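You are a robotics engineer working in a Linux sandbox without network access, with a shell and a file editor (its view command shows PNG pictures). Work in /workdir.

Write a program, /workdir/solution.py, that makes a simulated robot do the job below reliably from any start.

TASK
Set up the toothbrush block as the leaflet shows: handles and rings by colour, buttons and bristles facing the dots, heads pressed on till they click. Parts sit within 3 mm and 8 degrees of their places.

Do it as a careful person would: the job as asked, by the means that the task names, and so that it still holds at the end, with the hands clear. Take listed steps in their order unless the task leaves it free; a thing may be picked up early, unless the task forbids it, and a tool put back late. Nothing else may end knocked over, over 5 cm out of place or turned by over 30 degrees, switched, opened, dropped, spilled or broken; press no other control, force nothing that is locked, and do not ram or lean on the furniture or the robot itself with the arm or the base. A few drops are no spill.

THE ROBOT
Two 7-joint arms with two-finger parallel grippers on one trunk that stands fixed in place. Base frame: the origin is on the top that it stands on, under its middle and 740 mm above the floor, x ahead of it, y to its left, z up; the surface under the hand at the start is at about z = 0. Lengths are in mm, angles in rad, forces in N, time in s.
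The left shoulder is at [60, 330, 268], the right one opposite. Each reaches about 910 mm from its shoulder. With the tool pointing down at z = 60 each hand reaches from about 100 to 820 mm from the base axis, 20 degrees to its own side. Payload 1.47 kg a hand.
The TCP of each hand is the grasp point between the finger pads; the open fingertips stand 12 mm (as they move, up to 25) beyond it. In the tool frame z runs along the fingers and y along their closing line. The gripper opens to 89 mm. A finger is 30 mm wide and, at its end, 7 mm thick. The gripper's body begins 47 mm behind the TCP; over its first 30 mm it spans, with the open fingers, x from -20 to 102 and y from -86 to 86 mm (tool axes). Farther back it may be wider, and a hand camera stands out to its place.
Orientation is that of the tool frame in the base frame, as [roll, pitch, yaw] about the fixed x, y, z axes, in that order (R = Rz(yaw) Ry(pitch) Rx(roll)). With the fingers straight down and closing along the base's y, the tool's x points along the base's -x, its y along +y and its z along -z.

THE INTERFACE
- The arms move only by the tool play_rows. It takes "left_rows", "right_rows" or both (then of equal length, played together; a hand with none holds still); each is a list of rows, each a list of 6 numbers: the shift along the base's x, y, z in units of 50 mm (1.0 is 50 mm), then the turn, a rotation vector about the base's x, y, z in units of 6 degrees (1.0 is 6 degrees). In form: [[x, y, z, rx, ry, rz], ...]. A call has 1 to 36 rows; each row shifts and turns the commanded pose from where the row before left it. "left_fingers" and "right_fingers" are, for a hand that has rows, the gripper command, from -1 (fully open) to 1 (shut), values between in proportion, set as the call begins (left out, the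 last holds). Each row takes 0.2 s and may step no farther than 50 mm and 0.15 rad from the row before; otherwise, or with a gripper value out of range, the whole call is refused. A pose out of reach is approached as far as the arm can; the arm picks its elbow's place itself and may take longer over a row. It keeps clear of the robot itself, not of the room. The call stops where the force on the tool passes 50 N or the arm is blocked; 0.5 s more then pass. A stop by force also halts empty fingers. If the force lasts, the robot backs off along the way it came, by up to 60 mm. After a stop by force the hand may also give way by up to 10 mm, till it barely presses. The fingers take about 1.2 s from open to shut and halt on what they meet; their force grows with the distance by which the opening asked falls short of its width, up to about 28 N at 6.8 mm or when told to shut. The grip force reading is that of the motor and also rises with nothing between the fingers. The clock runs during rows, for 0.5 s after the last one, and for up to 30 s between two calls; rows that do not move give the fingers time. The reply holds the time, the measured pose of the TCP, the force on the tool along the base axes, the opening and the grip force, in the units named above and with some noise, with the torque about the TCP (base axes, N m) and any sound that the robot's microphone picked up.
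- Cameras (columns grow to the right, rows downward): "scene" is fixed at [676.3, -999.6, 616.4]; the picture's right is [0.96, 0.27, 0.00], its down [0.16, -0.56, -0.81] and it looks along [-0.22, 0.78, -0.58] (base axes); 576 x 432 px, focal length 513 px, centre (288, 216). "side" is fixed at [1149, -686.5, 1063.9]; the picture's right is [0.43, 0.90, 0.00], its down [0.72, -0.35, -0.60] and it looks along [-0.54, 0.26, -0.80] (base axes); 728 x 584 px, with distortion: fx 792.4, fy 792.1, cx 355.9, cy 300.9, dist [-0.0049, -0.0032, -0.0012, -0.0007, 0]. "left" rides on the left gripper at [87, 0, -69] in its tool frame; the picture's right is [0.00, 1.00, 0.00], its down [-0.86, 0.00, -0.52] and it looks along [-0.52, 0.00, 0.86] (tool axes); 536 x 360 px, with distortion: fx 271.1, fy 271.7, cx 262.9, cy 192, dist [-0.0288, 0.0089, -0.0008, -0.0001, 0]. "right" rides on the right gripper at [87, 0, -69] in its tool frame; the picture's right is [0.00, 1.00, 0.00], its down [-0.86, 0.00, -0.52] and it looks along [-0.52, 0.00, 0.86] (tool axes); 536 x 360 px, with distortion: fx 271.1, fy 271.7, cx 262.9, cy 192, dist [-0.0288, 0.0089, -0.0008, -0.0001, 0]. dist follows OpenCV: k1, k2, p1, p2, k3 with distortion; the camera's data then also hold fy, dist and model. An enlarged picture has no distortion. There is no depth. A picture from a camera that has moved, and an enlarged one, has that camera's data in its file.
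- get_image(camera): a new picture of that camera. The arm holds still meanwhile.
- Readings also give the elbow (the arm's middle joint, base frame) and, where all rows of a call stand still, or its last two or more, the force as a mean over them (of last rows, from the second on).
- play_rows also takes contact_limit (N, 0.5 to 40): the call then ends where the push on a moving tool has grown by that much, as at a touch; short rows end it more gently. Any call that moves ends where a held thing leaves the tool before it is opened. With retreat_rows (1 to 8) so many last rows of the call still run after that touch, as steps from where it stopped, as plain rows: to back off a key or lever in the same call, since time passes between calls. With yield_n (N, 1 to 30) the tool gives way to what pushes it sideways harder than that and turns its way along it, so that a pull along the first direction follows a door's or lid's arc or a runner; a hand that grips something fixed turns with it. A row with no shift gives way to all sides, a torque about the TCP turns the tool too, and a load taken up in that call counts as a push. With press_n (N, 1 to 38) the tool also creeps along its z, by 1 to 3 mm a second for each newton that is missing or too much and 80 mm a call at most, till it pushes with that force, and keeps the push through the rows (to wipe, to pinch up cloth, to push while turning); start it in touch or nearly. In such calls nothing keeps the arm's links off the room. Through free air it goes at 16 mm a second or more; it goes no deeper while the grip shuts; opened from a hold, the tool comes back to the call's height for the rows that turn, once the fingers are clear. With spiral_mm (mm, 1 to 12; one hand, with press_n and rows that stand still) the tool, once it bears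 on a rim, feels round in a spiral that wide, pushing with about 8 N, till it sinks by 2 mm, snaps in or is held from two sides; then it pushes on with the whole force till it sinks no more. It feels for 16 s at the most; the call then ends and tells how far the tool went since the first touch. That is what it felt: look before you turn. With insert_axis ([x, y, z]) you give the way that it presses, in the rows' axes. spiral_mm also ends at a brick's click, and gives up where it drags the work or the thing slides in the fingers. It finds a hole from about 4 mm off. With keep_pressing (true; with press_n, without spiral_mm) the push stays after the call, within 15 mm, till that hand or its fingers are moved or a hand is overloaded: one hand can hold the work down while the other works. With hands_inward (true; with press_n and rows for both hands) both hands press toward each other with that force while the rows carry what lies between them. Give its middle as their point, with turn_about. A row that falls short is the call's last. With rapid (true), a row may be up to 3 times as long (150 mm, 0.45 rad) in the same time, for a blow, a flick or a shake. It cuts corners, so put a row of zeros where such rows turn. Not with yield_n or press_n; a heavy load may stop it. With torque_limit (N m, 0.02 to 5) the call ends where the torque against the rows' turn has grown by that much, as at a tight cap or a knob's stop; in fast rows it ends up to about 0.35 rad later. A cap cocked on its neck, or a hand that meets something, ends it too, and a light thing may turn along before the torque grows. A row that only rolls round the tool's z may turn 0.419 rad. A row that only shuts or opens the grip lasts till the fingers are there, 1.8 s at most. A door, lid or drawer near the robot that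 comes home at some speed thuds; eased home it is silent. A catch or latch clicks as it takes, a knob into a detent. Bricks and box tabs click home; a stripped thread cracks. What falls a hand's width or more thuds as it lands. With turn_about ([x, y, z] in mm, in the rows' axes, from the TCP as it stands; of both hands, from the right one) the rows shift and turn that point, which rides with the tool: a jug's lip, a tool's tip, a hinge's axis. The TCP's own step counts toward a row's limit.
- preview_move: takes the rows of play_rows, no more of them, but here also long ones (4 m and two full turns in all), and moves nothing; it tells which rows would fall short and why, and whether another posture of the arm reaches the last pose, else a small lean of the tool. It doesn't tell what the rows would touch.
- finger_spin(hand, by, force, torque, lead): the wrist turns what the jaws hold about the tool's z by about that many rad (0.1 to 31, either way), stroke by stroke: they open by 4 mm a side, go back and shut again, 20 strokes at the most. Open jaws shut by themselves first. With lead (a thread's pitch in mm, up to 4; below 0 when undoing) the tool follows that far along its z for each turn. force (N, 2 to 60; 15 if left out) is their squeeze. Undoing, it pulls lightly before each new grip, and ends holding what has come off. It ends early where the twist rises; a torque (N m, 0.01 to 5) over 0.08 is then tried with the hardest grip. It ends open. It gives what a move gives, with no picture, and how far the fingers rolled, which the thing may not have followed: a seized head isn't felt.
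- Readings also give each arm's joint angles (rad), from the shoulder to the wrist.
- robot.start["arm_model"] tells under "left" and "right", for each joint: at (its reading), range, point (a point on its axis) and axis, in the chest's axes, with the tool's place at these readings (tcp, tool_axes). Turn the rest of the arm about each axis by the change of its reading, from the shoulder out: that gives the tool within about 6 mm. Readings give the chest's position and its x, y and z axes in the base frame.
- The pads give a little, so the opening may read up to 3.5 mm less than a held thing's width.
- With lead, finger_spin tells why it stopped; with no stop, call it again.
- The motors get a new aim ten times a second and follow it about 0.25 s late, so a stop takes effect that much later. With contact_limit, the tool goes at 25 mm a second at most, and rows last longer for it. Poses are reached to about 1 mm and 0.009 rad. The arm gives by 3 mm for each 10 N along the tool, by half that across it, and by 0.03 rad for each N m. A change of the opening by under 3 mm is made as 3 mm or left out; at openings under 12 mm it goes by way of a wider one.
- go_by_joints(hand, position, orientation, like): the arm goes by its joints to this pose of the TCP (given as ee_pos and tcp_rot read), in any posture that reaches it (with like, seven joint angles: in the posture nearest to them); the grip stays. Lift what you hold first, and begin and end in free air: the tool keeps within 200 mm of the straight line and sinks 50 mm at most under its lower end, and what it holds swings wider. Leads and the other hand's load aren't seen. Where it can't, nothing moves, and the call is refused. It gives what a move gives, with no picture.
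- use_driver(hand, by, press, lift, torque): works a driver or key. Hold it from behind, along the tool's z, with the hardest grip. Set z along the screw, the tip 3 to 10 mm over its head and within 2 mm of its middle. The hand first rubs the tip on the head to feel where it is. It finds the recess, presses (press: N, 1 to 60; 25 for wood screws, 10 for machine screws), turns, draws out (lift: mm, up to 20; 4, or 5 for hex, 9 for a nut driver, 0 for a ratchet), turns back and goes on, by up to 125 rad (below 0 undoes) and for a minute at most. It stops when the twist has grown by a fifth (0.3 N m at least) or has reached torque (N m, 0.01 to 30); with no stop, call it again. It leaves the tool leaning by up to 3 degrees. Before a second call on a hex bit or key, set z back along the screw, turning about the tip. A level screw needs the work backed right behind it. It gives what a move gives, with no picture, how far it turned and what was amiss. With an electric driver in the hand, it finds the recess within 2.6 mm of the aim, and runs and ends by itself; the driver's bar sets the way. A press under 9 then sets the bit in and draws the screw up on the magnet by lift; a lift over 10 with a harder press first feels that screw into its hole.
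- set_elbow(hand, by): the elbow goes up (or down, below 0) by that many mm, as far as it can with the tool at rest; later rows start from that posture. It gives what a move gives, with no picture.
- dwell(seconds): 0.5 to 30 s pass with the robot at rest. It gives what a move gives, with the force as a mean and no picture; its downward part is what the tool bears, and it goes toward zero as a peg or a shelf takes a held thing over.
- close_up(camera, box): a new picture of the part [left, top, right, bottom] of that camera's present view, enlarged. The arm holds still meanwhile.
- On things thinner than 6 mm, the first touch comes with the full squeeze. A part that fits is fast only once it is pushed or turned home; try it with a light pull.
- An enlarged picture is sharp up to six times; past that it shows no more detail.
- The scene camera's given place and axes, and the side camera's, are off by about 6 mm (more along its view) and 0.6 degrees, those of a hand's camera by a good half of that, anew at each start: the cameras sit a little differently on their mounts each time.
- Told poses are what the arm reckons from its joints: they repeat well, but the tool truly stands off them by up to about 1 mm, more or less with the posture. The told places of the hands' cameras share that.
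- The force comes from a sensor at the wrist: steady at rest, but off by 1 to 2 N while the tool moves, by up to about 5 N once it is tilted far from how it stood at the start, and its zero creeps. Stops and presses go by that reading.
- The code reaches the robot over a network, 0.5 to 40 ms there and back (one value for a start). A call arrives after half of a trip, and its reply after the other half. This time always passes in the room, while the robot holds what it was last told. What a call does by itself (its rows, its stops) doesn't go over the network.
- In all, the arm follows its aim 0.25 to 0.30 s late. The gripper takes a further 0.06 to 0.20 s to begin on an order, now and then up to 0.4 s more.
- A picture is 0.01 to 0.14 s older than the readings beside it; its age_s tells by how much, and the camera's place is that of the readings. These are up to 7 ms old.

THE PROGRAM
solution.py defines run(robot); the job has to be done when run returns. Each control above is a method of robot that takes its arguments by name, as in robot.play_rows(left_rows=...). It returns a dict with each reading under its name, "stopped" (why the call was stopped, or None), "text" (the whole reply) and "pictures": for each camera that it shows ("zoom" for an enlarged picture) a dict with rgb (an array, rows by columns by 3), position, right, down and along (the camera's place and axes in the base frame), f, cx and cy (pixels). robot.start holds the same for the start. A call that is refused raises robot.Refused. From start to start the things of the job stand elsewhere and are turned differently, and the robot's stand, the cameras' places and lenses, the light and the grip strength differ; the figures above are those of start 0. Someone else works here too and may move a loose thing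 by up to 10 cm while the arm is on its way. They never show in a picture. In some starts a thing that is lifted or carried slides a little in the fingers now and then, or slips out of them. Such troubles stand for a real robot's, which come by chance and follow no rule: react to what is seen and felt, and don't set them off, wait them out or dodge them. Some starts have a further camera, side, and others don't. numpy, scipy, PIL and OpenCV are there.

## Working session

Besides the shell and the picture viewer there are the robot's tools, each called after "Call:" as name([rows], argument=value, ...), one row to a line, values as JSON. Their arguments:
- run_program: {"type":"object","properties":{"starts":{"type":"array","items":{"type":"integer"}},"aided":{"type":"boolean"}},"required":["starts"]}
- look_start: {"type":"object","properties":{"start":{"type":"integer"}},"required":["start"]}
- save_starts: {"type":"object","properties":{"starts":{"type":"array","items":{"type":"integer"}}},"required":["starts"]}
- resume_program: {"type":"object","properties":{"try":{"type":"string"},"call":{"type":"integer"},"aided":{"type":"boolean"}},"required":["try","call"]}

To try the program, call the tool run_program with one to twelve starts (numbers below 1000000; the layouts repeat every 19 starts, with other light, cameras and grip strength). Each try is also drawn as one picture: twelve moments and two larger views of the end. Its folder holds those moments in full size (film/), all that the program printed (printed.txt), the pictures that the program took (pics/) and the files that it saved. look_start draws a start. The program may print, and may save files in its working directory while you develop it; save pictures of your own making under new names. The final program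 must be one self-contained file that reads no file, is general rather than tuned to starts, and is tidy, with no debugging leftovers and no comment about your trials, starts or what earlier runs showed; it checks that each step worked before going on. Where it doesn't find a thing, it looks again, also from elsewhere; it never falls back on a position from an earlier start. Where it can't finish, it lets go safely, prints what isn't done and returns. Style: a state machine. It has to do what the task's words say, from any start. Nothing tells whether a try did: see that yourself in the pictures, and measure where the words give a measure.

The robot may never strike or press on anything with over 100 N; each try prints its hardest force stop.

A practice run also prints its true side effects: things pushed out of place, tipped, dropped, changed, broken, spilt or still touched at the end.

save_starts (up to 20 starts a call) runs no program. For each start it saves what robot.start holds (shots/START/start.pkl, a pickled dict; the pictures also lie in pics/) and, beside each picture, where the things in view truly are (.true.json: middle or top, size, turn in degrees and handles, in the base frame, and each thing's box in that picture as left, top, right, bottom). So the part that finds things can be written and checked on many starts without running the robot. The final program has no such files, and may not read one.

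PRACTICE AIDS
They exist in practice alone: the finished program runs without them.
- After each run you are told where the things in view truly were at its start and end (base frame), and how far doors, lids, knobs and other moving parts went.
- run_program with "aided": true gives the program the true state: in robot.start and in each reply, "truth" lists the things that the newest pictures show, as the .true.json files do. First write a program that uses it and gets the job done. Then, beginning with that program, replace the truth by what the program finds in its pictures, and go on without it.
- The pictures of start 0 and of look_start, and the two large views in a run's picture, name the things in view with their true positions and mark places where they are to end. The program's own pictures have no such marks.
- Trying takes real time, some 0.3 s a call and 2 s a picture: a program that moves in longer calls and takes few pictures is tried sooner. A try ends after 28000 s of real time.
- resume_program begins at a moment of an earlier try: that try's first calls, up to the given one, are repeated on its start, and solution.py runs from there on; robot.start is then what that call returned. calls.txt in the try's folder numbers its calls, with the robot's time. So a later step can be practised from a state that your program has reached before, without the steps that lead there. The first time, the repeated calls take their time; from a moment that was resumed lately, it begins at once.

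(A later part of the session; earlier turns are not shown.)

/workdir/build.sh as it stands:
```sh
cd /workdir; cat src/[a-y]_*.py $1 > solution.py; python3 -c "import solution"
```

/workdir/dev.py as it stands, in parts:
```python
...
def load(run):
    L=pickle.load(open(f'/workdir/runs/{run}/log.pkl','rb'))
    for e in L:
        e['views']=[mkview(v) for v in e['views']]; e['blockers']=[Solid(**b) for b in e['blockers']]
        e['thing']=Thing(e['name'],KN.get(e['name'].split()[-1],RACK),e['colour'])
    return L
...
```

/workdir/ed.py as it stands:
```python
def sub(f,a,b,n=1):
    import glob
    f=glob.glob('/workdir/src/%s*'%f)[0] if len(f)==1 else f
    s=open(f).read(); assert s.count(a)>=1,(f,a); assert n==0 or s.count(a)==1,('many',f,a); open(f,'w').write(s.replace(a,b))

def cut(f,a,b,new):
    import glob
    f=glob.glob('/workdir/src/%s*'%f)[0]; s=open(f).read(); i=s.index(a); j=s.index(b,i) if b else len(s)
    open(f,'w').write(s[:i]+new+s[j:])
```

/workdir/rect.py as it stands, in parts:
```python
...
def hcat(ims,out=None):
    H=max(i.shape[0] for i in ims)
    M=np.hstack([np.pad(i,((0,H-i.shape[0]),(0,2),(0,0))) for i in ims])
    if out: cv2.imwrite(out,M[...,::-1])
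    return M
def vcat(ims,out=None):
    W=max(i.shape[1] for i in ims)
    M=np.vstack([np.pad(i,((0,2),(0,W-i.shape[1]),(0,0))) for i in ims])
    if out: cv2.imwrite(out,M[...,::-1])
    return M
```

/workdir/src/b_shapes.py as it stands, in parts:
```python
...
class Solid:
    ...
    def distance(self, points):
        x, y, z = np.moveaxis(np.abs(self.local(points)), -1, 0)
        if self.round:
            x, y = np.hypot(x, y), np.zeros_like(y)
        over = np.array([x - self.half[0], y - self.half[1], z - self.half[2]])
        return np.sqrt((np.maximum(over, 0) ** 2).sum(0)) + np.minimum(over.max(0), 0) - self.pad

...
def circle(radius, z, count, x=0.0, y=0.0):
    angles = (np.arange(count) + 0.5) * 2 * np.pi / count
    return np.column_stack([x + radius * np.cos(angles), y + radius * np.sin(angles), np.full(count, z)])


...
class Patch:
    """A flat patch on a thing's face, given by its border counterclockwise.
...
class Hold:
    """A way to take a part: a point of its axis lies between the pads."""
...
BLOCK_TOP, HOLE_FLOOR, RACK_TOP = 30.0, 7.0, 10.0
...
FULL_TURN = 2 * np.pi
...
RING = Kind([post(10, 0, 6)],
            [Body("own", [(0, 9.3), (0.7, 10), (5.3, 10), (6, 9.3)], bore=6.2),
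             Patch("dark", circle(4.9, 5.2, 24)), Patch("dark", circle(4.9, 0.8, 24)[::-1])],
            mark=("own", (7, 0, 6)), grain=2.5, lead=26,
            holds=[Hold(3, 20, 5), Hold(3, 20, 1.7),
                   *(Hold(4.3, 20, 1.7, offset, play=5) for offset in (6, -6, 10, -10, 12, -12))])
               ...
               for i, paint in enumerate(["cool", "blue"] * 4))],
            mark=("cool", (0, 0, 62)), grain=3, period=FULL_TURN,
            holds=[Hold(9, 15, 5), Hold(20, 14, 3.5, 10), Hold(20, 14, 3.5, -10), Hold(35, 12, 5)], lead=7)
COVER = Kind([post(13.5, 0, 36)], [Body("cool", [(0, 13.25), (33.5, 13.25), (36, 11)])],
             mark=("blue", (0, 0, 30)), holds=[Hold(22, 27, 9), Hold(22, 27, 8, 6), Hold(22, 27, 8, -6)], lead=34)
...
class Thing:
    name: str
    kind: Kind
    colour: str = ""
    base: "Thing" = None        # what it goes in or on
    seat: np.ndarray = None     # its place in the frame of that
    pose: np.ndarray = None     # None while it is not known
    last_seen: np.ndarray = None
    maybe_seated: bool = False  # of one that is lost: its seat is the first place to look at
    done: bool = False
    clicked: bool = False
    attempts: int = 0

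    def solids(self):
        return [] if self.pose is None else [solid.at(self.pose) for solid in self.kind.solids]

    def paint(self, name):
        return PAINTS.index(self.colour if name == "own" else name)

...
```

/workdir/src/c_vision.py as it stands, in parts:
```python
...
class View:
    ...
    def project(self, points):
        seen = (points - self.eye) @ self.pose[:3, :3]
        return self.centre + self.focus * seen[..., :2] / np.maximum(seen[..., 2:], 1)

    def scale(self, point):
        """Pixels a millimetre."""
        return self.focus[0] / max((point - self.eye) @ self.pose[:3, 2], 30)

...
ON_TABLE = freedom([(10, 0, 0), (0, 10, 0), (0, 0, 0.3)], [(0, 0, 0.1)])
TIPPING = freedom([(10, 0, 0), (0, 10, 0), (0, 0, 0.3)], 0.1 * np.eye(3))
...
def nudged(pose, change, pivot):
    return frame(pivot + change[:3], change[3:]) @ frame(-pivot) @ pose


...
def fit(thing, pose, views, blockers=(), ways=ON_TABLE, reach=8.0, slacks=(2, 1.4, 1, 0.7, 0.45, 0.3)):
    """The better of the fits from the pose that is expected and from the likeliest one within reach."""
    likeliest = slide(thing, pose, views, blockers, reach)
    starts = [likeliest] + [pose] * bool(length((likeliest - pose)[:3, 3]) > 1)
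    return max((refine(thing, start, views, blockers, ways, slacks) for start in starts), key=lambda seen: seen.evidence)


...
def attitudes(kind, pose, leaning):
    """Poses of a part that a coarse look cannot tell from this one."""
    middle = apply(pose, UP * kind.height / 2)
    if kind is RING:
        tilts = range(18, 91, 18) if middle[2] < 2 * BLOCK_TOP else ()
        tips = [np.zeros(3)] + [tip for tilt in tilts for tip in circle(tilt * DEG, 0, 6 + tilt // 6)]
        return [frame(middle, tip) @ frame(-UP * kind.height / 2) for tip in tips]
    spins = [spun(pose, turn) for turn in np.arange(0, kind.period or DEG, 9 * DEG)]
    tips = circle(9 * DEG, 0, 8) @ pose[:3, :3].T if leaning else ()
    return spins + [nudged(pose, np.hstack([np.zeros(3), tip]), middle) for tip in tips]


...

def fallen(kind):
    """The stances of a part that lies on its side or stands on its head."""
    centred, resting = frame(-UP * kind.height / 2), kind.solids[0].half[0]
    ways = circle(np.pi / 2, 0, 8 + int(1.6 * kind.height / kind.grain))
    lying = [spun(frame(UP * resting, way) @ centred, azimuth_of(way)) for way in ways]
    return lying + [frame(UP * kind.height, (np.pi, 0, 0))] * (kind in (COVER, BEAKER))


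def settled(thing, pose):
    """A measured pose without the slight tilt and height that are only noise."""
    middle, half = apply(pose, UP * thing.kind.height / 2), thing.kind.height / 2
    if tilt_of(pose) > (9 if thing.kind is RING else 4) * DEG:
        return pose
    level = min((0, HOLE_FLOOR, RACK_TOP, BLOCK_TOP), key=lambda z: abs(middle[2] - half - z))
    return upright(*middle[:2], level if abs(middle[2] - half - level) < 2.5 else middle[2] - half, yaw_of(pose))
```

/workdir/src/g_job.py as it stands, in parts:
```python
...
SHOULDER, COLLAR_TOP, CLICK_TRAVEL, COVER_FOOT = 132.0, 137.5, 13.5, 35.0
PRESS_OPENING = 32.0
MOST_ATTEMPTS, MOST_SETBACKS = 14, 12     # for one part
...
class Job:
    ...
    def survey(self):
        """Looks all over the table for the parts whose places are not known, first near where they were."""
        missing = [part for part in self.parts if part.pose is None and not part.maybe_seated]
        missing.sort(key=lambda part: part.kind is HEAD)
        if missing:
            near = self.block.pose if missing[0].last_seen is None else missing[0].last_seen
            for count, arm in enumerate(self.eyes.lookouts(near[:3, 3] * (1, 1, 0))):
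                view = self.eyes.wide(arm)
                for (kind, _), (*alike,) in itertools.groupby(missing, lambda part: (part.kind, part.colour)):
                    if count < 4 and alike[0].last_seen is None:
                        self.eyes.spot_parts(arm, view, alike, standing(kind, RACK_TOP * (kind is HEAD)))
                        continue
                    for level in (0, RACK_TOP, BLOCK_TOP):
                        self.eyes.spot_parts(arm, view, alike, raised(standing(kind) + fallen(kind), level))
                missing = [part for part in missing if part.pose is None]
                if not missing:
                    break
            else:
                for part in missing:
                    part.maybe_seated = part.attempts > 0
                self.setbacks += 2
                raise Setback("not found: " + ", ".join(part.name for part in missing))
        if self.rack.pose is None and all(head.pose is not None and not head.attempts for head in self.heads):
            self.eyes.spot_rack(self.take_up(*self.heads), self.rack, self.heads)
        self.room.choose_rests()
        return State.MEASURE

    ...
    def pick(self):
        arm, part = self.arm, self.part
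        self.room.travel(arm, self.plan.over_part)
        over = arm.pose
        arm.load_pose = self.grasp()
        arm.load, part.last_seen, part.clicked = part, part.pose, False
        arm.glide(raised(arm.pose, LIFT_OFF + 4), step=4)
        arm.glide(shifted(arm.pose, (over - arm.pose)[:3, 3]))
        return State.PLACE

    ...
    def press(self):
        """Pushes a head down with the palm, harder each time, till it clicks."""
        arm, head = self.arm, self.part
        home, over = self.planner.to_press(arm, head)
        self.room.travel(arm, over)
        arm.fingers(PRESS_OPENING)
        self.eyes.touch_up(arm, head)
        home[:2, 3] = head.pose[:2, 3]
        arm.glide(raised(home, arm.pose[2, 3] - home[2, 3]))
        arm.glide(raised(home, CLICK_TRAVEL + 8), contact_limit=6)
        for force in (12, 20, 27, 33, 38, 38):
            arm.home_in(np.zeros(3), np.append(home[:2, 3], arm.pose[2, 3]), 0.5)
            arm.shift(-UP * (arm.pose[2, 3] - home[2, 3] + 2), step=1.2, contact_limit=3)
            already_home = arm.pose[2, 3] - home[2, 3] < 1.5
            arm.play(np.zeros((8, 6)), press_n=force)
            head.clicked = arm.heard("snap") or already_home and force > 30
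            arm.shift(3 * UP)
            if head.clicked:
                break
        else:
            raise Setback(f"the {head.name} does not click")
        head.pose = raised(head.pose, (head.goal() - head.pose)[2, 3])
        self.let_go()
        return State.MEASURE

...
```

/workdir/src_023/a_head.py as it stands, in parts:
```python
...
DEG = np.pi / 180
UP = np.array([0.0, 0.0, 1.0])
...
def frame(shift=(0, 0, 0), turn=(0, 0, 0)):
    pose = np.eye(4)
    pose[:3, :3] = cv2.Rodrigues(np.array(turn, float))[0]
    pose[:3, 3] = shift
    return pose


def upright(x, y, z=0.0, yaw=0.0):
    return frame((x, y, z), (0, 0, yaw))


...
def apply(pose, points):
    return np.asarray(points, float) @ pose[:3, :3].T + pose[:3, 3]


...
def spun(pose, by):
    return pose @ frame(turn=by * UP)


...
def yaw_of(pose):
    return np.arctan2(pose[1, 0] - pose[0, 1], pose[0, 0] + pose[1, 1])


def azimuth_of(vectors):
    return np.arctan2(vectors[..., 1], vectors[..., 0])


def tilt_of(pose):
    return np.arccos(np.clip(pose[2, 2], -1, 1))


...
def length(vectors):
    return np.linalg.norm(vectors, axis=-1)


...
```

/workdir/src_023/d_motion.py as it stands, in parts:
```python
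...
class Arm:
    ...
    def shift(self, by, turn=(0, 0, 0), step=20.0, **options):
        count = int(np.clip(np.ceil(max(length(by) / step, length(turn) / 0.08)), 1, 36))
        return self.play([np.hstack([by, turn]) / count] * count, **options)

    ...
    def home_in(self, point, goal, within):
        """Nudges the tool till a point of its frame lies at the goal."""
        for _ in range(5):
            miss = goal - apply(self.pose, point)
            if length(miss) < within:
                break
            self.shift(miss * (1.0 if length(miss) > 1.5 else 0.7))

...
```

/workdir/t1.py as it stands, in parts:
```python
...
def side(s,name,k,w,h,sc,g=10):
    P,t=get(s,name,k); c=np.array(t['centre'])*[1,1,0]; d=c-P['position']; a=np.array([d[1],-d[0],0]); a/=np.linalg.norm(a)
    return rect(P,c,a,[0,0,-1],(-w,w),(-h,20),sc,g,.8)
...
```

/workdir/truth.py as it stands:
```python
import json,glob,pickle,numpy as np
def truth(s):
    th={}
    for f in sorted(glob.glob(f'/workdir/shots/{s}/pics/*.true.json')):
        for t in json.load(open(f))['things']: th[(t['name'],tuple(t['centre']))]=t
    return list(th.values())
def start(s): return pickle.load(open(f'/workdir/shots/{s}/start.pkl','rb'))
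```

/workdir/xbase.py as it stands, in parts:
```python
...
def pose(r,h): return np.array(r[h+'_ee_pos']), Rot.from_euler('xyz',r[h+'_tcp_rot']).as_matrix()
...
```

```bash
cd /workdir && cat dev.py && cat replay.py && cat dg.py && ls runs | tail -30 && sh build.sh x_dev.py
```

```text
import glob,time,sys,os
for _f in sorted(glob.glob('/workdir/src/[a-y]_*.py')): exec(compile(open(_f).read(),_f,'exec'))
from truth import *
from rect import hcat,vcat,rect
KN={'block':BLOCK,'handle':HANDLE,'ring':RING,'head':HEAD,'cover':COVER,'tube':TUBE,'beaker':BEAKER,'leaflet':LEAFLET}
def tthing(t):
    k=KN[t['name'].split()[-1]]; c=t['name'].split()[0]
    P=upright(*t['centre'][:2],t['centre'][2]-t['size'][2]/2,t['yaw']*DEG)
    if k is HEAD: P=P@frame((0,1,0))
    return Thing(t['name'],k,c,pose=P)
def draw(view,items,txt='',sc=1):
    im=cv2.resize(view.rgb,None,fx=sc,fy=sc,interpolation=cv2.INTER_AREA if sc<1 else cv2.INTER_CUBIC)
    for th,P,*bl in items:
        o=Outline(th,P,view,bl[0] if bl else ())
        for p,b in zip(o.pixels,o.bounding): cv2.circle(im,tuple((((p+.5)*sc-.5)*8).round().astype(int).tolist()),5,(255,0,0) if b else (0,0,255),-1,cv2.LINE_AA,3)
    cv2.putText(im,txt,(2,12),0,.42,(255,255,255),3); cv2.putText(im,txt,(2,12),0,.42,(0,0,0),1)
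    return im
def perr(P,Q): return (P[:3,3]-Q[:3,3]).round(1).tolist(), round(float(wrapped(yaw_of(P)-yaw_of(Q))/DEG),1)
def mkview(d):
    v=View.__new__(View); v.__dict__.update(d); v.fingers=[Solid(**f) for f in d['fingers']]; return v
def load(run):
    L=pickle.load(open(f'/workdir/runs/{run}/log.pkl','rb'))
    for e in L:
        e['views']=[mkview(v) for v in e['views']]; e['blockers']=[Solid(**b) for b in e['blockers']]
        e['thing']=Thing(e['name'],KN.get(e['name'].split()[-1],RACK),e['colour'])
    return L
def show(L,idx,out='pics/m.png',cols=3,key='out',sc=1):
    ims=[draw(v,[(L[i]['thing'],L[i][key],L[i]['blockers'])],f"{i} {L[i]['name']}",sc) for i in idx for v in L[i]['views']]
    vcat([hcat(ims[i:i+cols]) for i in range(0,len(ims),cols)],out)
def finals(L): return [i for i,e in enumerate(L) if len(e['views'])>1 and (i+1==len(L) or len(L[i+1]['views'])==1)]
def crop(e,v,P,c,r,px=380,txt=''):
    p=v.project(apply(P,c)); R=r*v.scale(apply(P,c)); sc=px/2/R
    M=np.array([[sc,0,px/2-p[0]*sc],[0,sc,px/2-p[1]*sc]]); im=cv2.warpAffine(v.rgb,M,(px,px),flags=cv2.INTER_CUBIC)
    o=Outline(e['thing'],P,v,())
    for q,b in zip(o.pixels,o.bounding): cv2.circle(im,tuple((((q-p)*sc+px/2)*8).round().astype(int).tolist()),6,(255,0,0) if b else (0,0,255),-1,cv2.LINE_AA,3)
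    cv2.putText(im,txt,(2,12),0,.42,(0,0,0),1); return im
def wides(run):
    out=[]
    for f in sorted(glob.glob(f'/workdir/runs/{run}/pics/*.png')):
        if f.endswith(('left.png','right.png')):
            d=json.load(open(f[:-4]+'.json')); d['rgb']=cv2.imread(f)[...,::-1]; v=View(d,opening=89); v.file=f; out.append(v)
    return out
from dev import *
import multiprocessing as mp
RUNS=sorted(os.path.basename(r) for r in glob.glob('runs/01[4-9]_*')+glob.glob('runs/0[2-9]*'))
def errs(thing,pose,t):
    m=apply(pose,(0,-1.*(thing.kind is HEAD),thing.kind.height/2))-t['centre']
    tl=tilt_of(pose)/DEG; tt=t['tilt']
    if thing.kind is RING: tl,tt=min(tl,180-tl),min(tt,180-tt)
    return [length(m[:2]),m[2],wrapped(yaw_of(pose)-t['yaw']*DEG,thing.kind.period or 1e-9)/DEG*(tt<5),tl-tt]
def one(a):
    run,kinds=a; out=[]
    try: L=load(run)
    except Exception: return out
    for i,e in enumerate(L):
        if e['by']!='measure' or len(e['views'])!=1 or e['name'].split()[-1] not in kinds: continue
        j=i+1
        while j<len(L) and L[j]['by']=='measure' and len(L[j]['views'])>1: j+=1
        f=L[j-1]; t=f['truth']
        if j==i+1 or t is None or length(apply(e['pose'],UP*e['thing'].kind.height/2)-t['centre'])>20: continue
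        pose=e['pose']; t0=time.time()
        for g in L[i:j]:
            s=recognise(g['thing'],pose,g['views'],g['blockers'],g['ways'],g['reach'],[e['pose']]); pose=s.pose
        out.append((e['name'].split()[-1],run,j-1,errs(e['thing'],pose,t),s.painted,s.sharp,t['tilt'],time.time()-t0))
    return out
if __name__=='__main__':
    kinds=sys.argv[1].split(',')
    with mp.Pool(2) as p: R=sum(p.map(one,[(r,kinds) for r in RUNS],1),[])
    for k in kinds:
        r=[x for x in R if x[0]==k]; E=np.abs([x[3] for x in r])
        print(k,len(r),'med',np.median(E,0).round(1),'p90',np.percentile(E,90,0).round(1),'p',np.percentile([x[4] for x in r],[0,10]).round(2),'s',np.percentile([x[5] for x in r],[0,10]).round(2),'%.1fs'%np.mean([x[7] for x in r]))
        for x in [x for x,e in zip(r,E) if (e>(2,2,4,7)).any()][:12]: print('   ',x[1],x[2],np.round(x[3],1),'p%.2f s%.2f'%x[4:6],x[6])
import sys,re,glob
for r in sorted(sum((glob.glob('runs/'+a) for a in sys.argv[1:] if a[0]!='-'),[])):
    print('==',r); out=[]; last=None; sets=0
    for l in open(r+'/printed.txt'):
        l=l.rstrip().replace("brush's ",'')
        m=re.search(r'\] #\d+ (\w+) (.*?) (\d) p(\S+) s(\S+) sh(\S+) d (\S+) (\S+) (\S+) (err (\S+) (\S+) (\S+) y(\S+))?',l)
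        if m:
            if m[1]=='spot_parts' or '-f' not in sys.argv: continue
            bad=float(m[4])+float(m[5])<1.0 or (m[10] and (m[1]!='measure' or m[3]!='1') and max(abs(float(m[i])) for i in(11,12,13))>1.5) or (m[1] in('see_load','touch_up') and max(abs(float(m[i])) for i in(7,8,9))>2)
            if bad: out.append('\n  '+l.strip()+'\n')
        elif l.startswith('MAKE_PLAN'): w=l.split(); out.append('| '+''.join(x[:2] for x in w[1:-2])+w[-2])
        elif l.startswith('  plan'): w=l.split(); out.append(w[1][0].upper()+w[2]+'/'+re.search(r'lean (\S+)',l)[1]+('RELAY' if 'RELAY' in l else ''))
        elif l.startswith('  seat'): out.append(re.sub(r' +',' ',l[7:]).replace('State.MEASURE','').replace('State.',''))
        elif 'heard' in l: out.append(re.search(r"'heard': '(.*?)'",l)[1]+(re.search(r"press_n': (\d+)",l) or ' @')[1])
        elif re.match(r'[A-Z]+:|Not done|The block|\w+Error',l):
            sets+=1
            if sets<8 or not l.split()[0].isupper(): out.append('\n  !'+l[:170]+'\n')
        if sets>=8 and out and not out[-1].startswith('\n  !'): out.pop()
    print(re.sub(r'\n *\n','\n',' '.join(out)).rstrip())
017_start15
017_start3
017_start7
017_start9
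018_start15
019_start15
020_start7
021_start7
022_start7
023_start7
024_start13
024_start14
024_start15
024_start16
024_start17
024_start18
024_start6
024_start7
024_start8
025_start20
025_start21
025_start22
025_start24
025_start26
025_start29
025_start30
025_start31
025_start33
025_start42
026_start31
```

```bash
cd /workdir && cat > t26.py <<'E'
from dev import *
ims=[]
for r in ['025_start20','025_start21','025_start22','025_start24','025_start26','025_start29','024_start13','024_start14','024_start16','024_start17']:
    L=load(r)
    c=[i for i,e in enumerate(L) if e['name'].endswith('cover') and e['by']=='measure' and len(e['views'])==2 and e['out'][2,3]<20]
    for i in c[:1]:
        e=L[i]
        for v in e['views']:
            p=v.project(apply(e['out'],(0,0,18))); R=32*v.scale(apply(e['out'],(0,0,18))); sc=110/R
            M=np.array([[sc,0,110-p[0]*sc],[0,sc,110-p[1]*sc]]); ims.append(cv2.warpAffine(v.rgb,M,(220,220),flags=cv2.INTER_CUBIC))
vcat([hcat(ims[i:i+6]) for i in range(0,len(ims),6)],'pics/m.png')
E
python3 t26.py
```

```text
(no output)
```

View /workdir/pics/m.png

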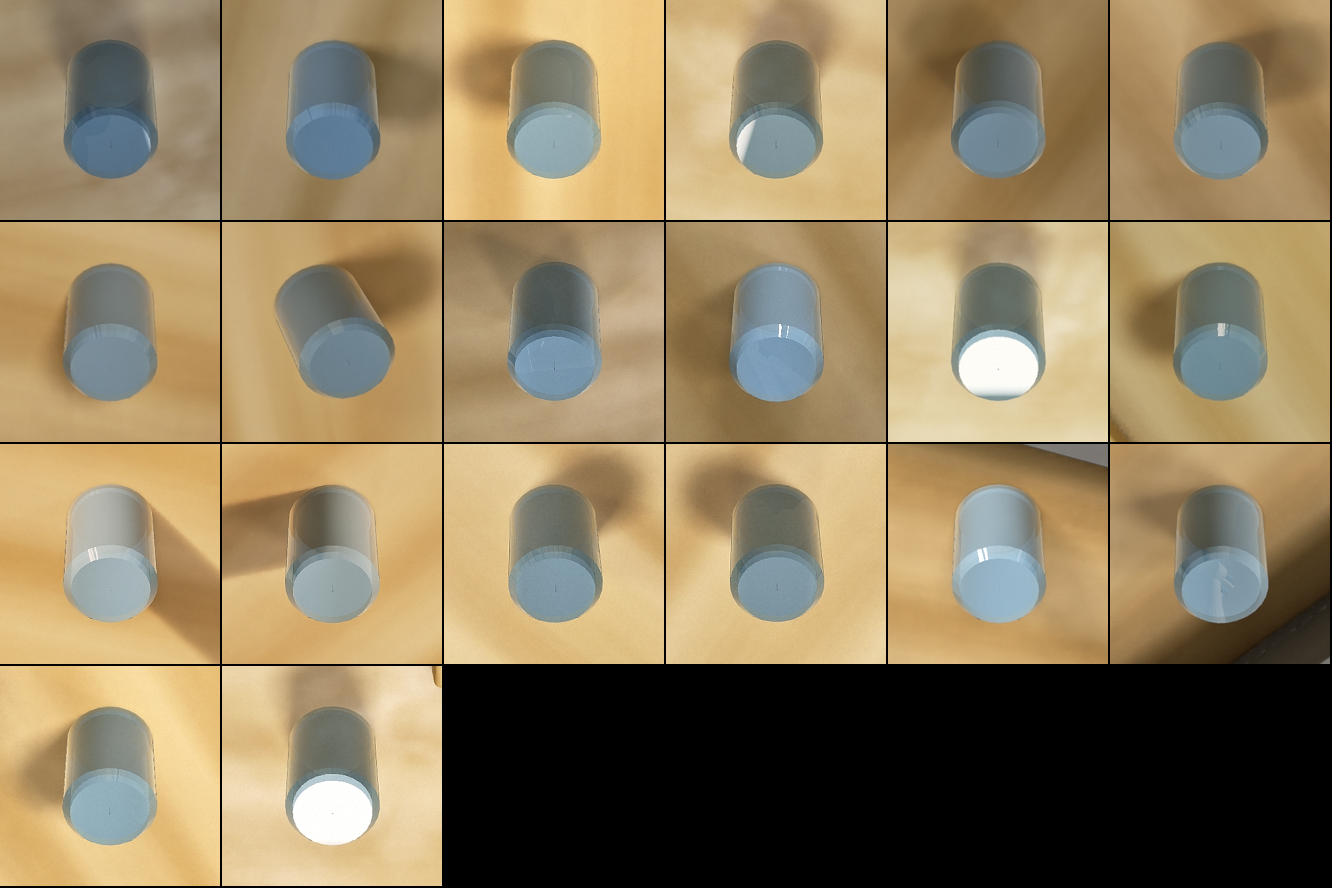

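```bash
cd /workdir && cat > t27.py <<'E'
from dev import *
import dev
RUNS=sorted(os.path.basename(r) for r in glob.glob('runs/02[45]_*'))
old=COVER
res={}
for r in RUNS:
    L=load(r)
    for i,e in enumerate(L):
        if not(e['name'].endswith('cover') and e['by'] in('spot_parts','measure') and len(e['views'])==1): continue
        t=e['truth']
        if t is None or length(apply(e['out'],UP*18)-t['centre'])>12 or t['centre'][2]>30: continue
        m=apply(e['out'],UP*18)
        for name,K in (('old',old),('any',replace(old,pieces=old.pieces+[Patch('any',circle(11,36.05,40))])),('light',replace(old,pieces=old.pieces+[Patch('light',circle(11,36.05,40))]))):
            th=Thing('cover',K)
            bl=[b for b in e['blockers'] if b.distance(m)>0]
            a=fit(th,upright(*m[:2]),e['views'],bl,ON_TABLE,8)
            b=fit(th,frame((*m[:2],36),(np.pi,0,0)),e['views'],bl,TIPPING,8)
            res.setdefault(name,[]).append((a.worth,b.worth,a.sharp,b.sharp,a.evidence,b.evidence))
for k,v in res.items():
    v=np.array(v); print(k,len(v),'worth',np.percentile(v[:,0],[0,10,50]).round(2),'dworth',np.percentile(v[:,0]-v[:,1],[0,10,50]).round(2),'dsharp',np.percentile(v[:,2]-v[:,3],[0,10,50]).round(2),'dev',np.percentile(v[:,4]-v[:,5],[0,10,50]).round(1))
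E
python3 t27.py
```

```text
old 92 worth [1.16 1.72 1.84] dworth [-0.17  0.05  0.14] dsharp [-0.17  0.05  0.14] dev [-12.1   3.2   9.9]
any 92 worth [1.24 1.63 1.73] dworth [-0.26 -0.09  0.03] dsharp [-0.09  0.04  0.14] dev [-0.8 24.2 36.4]
light 92 worth [1.13 1.54 1.64] dworth [-0.31 -0.2  -0.06] dsharp [-0.09  0.04  0.14] dev [-5.7 13.8 25.5]
```

```bash
cd /workdir && cp -r src src_025 && python3 - <<'E'
from ed import *
sub('b',"holds=[Hold(9, 15, 5), Hold(20, 14, 3.5, 10), Hold(20, 14, 3.5, -10), Hold(35, 12, 5)], lead=7)",
 "holds=[Hold(9, 15, 5, play=20), *(Hold(20, 14, 3.5, offset, play=21) for offset in (10, -10)),\n                   Hold(35, 12, 5, play=23)])")
sub('b','mark=("cool", (0, 0, 62)), grain=3, period=FULL_TURN,','mark=("cool", (0, 0, 62)), grain=3, period=FULL_TURN, lead=7,')
sub('g',"PRESS_OPENING = 32.0","PRESS_OPENING = 44.0")
sub('g',"""            arm.home_in(np.zeros(3), np.append(home[:2, 3], arm.pose[2, 3]), 0.5)
            arm.shift(-UP * (arm.pose""","""            arm.shift(-UP * (arm.pose""")
sub('g',"""            arm.shift(3 * UP)
            if head.clicked""","""            arm.shift(3 * UP)
            arm.home_in(np.zeros(3), np.append(home[:2, 3], arm.pose[2, 3]), 0.5)
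            if head.clicked""")
sub('b',"""    done: bool = False
""","""    lifted: bool = False
    done: bool = False
""")
sub('g',"arm.load, part.last_seen, part.clicked = part, part.pose, False","arm.load, part.last_seen, part.lifted, part.clicked = part, part.pose, True, False")
sub('g',"if count < 4 and alike[0].last_seen is None:","if count < 3 and not any(part.lifted for part in alike):")
cut('c','def fallen(kind)',None,'''def fallen(kind):
    """The stances of a part that lies on its side."""
    centred, resting = frame(-UP * kind.height / 2), kind.solids[0].half[0]
    ways = circle(np.pi / 2, 0, 8 + int(1.6 * kind.height / kind.grain))
    return [spun(frame(UP * resting, way) @ centred, azimuth_of(way)) for way in ways]


def settled(part, pose):
    """A measured pose without the slight tilt and height that are only noise."""
    if tilt_of(pose) > (9 if part.kind is RING else 4) * DEG:
        return pose
    foot, goal = apply(pose, UP * part.kind.height / 2) - UP * part.kind.height / 2, part.goal()[:3, 3]
    levels = [goal[2]] if length(foot - goal) < 5 else [0, RACK_TOP, BLOCK_TOP]
    return upright(*foot[:2], next((z for z in levels if abs(foot[2] - z) < 2.5), foot[2]), yaw_of(pose))
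''')
sub('c',"""    return spins + [nudged(pose, np.hstack([np.zeros(3), tip]), middle) for tip in tips]
""","""    righted = [frame(middle - UP * kind.height / 2)] * (kind is COVER)
    return spins + righted + [nudged(pose, np.hstack([np.zeros(3), tip]), middle) for tip in tips]
""")
E
grep -n "PRESS\|press" runs/025_start31/printed.txt | head -40; cat sim.py | head -40
```

```text
124:  seat [-0.1  0.4  5.6] y-2.5/-1.0 State.PRESS
125:PRESS teal brush's head #229 852s
127:    #235 press {'contact_limit': 3} [387.7, -84.6, 172.4] F [0.0, 0.6, 0.8] w 32.3 stopped in row 17 (right hand): TOUCH 
128:    #236 g {'press_n': 12} [390.5, -82.6, 172.1] F [-0.4, 0.6, 12.9] w 32.3  
129:    #239 press {'contact_limit': 3} [387.4, -85.4, 172.9] F [0.3, 0.7, 1.4] w 32.3 stopped in row 3 (right hand): TOUCH 
130:    #240 g {'press_n': 20} [390.4, -82.7, 171.5] F [-0.3, 0.4, 19.8] w 32.3  
131:    #244 press {'contact_limit': 3} [388.6, -83.9, 172.2] F [-0.4, 0.5, 2.3] w 32.3 stopped in row 3 (right hand): TOUCH 
132:    #245 g {'press_n': 27} [394.1, -80.1, 170.8] F [-0.8, 0.7, 26.7] w 32.3  
133:    #250 press {'contact_limit': 3} [388.1, -83.6, 171.4] F [-0.3, 0.6, 2.6] w 32.3 stopped in row 4 (right hand): TOUCH 
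134:    #251 g {'press_n': 33} [394.6, -78.8, 166.0] F [-1.4, 0.3, 30.9] w 32.3  {'heard': 'snap'}
from dev import *
import types,traceback
class Fake:
    class Refused(Exception): pass
    def __init__(s,n): s.start=start(n)
def setj(arm,j): arm.joints=np.array(j); arm.pose=arm.chain.forward(j)[0][0]
def swing(self,j): setj(self,j); LEGS[0]+=1
LEGS=[0]; Arm.swing=swing
def setup(n,cal0=True):
    job=Job(Fake(n)); T=max((truth(n),truth((n+19)%38)),key=len); used=[]
    for th in [job.block,job.leaflet,*job.parts]:
        key=th.name.split()[-1]
        c=[t for t in T if t['name'].endswith(key) and t not in used and (key not in('handle','ring') or t['name'].startswith(th.colour))]
        if not c: print(n,'missing',th.name); continue
        t=c[0]; used.append(t); th.pose=tthing(t).pose
        if key=='leaflet': th.pose[2,3]=0
        elif key!='block': th.pose=settled(th,th.pose)
    if n%19==7: job.parts[3].pose=np.load('ring7.npy')
    a,b=[h.pose[:3,3] for h in job.heads]
    G=[upright(*p[:2],0,azimuth_of(q-p)) for p,q in((a,b),(b,a))]
    job.rack.pose=min(G,key=lambda P:abs(wrapped(yaw_of(P)-yaw_of(job.leaflet.pose))))
    for arm in job.arms:
        setj(arm,arm.chain.solve(raised(arm.pose,350-arm.pose[2,3])[None])[0][0])
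    job.room.fence(job.leaflet); job.room.choose_rests()
    def cal(arm,block):
        vs=[]
        for _ in range(4): job.eyes.face(arm,block,vs,elevation=68*DEG); vs.append(eye(arm))
        arm.calibrated=True
    job.eyes.calibrate=cal
    if cal0: job.take_up(job.block)
    return job
def eye(arm): return types.SimpleNamespace(eye=(arm.pose@LENS)[:3,3])
def look(job,part):
    job.eyes.face(job.arm,part); v=eye(job.arm); s=[]
    s.append(in_sight(job.arm.pose[None],part.corners(),job.room.solids(job.arm,[part]),89).mean())
    job.eyes.face(job.arm,part,[v]); w=eye(job.arm)
    s.append(in_sight(job.arm.pose[None],part.corners(),job.room.solids(job.arm,[part]),89).mean())
    ang=np.arccos(unit(v.eye-part.middle())@unit(w.eye-part.middle()))/DEG
    return '' if min(s)>.45 and ang>30 else '(look %.1f %.0f)'%(min(s),ang)
def lift(job,arm):
```

```bash
cd /workdir && sh build.sh x_dev.py && (python3 sim.py 0 1 2 3 4 5 6 7 8 9 > /tmp/s1.txt 2>&1 & python3 sim.py 10 11 12 13 14 15 16 17 18 > /tmp/s2.txt 2>&1; wait); cut -c1-260 /tmp/s1.txt /tmp/s2.txt
```

```text
0 R0/0/0.8 R1/12/2.2 R1/0/1.4 R1/0/1.2 R0/0/1.5 R0/0/1.5 R0/0/0.8 R0/12/1.6 R1/12/2.2 R0/0/0.9 18s
1 L0/24/2.5 L0/0/0.9 L4/24/4.9 L2/12/5.0 L0/12/2.2 L0/12/2.2 L0/0/0.8 R0/12/1.5 L1/12/2.2 R0/0/1.4 27s
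2 R1/0/1.3 R0/12/2.5 R1/0/1.9 R1/0/1.2 R0/0/1.6 R0/0/1.6 R0/0/0.9 R0/0/0.8 R1/12/2.8 R0/0/1.1 27s
3 L0/12/1.6 L0/12/2.3 L4/24/4.4 R4/35/5.1 L0/0/1.5 L0/0/1.5 L0/0/0.8 R0/0/0.8 L1/12/2.2 L0/0/0.9 34s
4 L0/0/0.9 L0/0/0.8 L4/24/4.1 L1/0/2.8 L0/0/1.5 L0/0/1.6 L0/0/0.8 L0/0/0.8 L1/12/3.2 L0/0/1.3 28s
5 R0/12/1.6 R1/12/2.9 R2/0/2.9 R1/0/1.2 R0/0/1.5 R0/0/1.5 R0/0/0.8 R0/12/1.6 R1/12/2.2 R0/0/0.9 22s
6 R0/0/0.8 R1/12/2.5 R1/0/1.3 R1/0/1.2 R0/0/1.5 R0/0/1.5 R0/0/0.8 R0/0/0.9 R1/12/2.2 R0/0/0.9 22s
7 L0/0/0.9 L0/0/0.8 L2/0/3.2 L4/10/16.1>L2/4/3.0 L0/12/2.4 L0/12/2.4 L0/24/2.4 L0/0/0.8 L3/0/5.1 L0/45/6.1 67s
8 R0/12/2.0 R0/0/0.9 R2/0/2.0 R1/0/1.2 R0/0/1.6 R0/0/1.6 R0/0/0.9 R0/0/0.8 R1/12/2.2 R0/0/1.0 23s
9 L0/0/0.9 L0/0/0.9 L4/24/4.3 L1/0/1.4 L0/0/1.6 L0/0/1.6 L0/0/0.8 L0/24/2.5 L1/12/2.2 L0/0/0.9 27s
10 R0/0/0.9 R0/0/1.1 R2/0/4.5 R1/0/1.2 R0/0/1.5 R0/0/1.5 R0/0/0.8 R1/12/2.7 R1/12/2.2 R0/0/0.9 32s
11 R0/0/0.9 R1/12/7.9 R2/0/2.3 R1/0/1.2 R0/0/1.6 R0/0/1.6 R0/0/0.8 R1/0/1.6 R1/12/2.6 R0/0/0.9 39s
12 R0/0/0.9 R0/0/1.1 R1/0/1.3 R1/0/1.7 R0/0/1.5 R0/0/1.6 R0/0/0.8 R0/12/1.5 R1/12/2.3 R0/12/1.8 25s
13 R0/12/1.5 R0/0/0.9 R2/0/2.3 R1/0/1.4 R0/0/1.5 R0/0/1.5 R0/0/0.8 R0/0/0.9 R1/12/2.2 R0/0/0.9 24s
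14 R0/0/0.9 R0/0/0.9 R1/0/1.2 R1/0/1.7 R0/0/1.7 R0/0/1.6 R0/0/0.8 R0/0/0.9 R5/35/10.6 R0/0/1.2 26s
15 L0/0/0.9 L0/0/0.8 L5/24/11.9 L3/12/4.3 L0/0/1.6 L0/0/1.6 L0/24/2.4 L1/0/1.5 L1/12/2.3 L0/0/1.0 31s
16 R0/12/1.5 R0/12/1.6 R1/0/1.2 R2/12/2.4 R0/0/1.5 R0/0/1.5 R0/12/1.6 R0/0/0.9 R1/12/2.2 R0/0/0.9 25s
17 R0/24/2.5 R0/0/0.9 R1/0/1.3 R1/0/1.2 R0/0/1.5 R0/0/1.5 R0/0/0.8 R0/0/1.5 R1/12/2.1 R0/12/1.6 19s
18 R0/12/1.5 R0/12/1.7 R1/0/1.2 R1/0/1.2 R0/0/1.5 R0/0/1.5 R0/0/0.8 R0/12/1.8 R1/12/2.2 R0/0/0.9 17s
```

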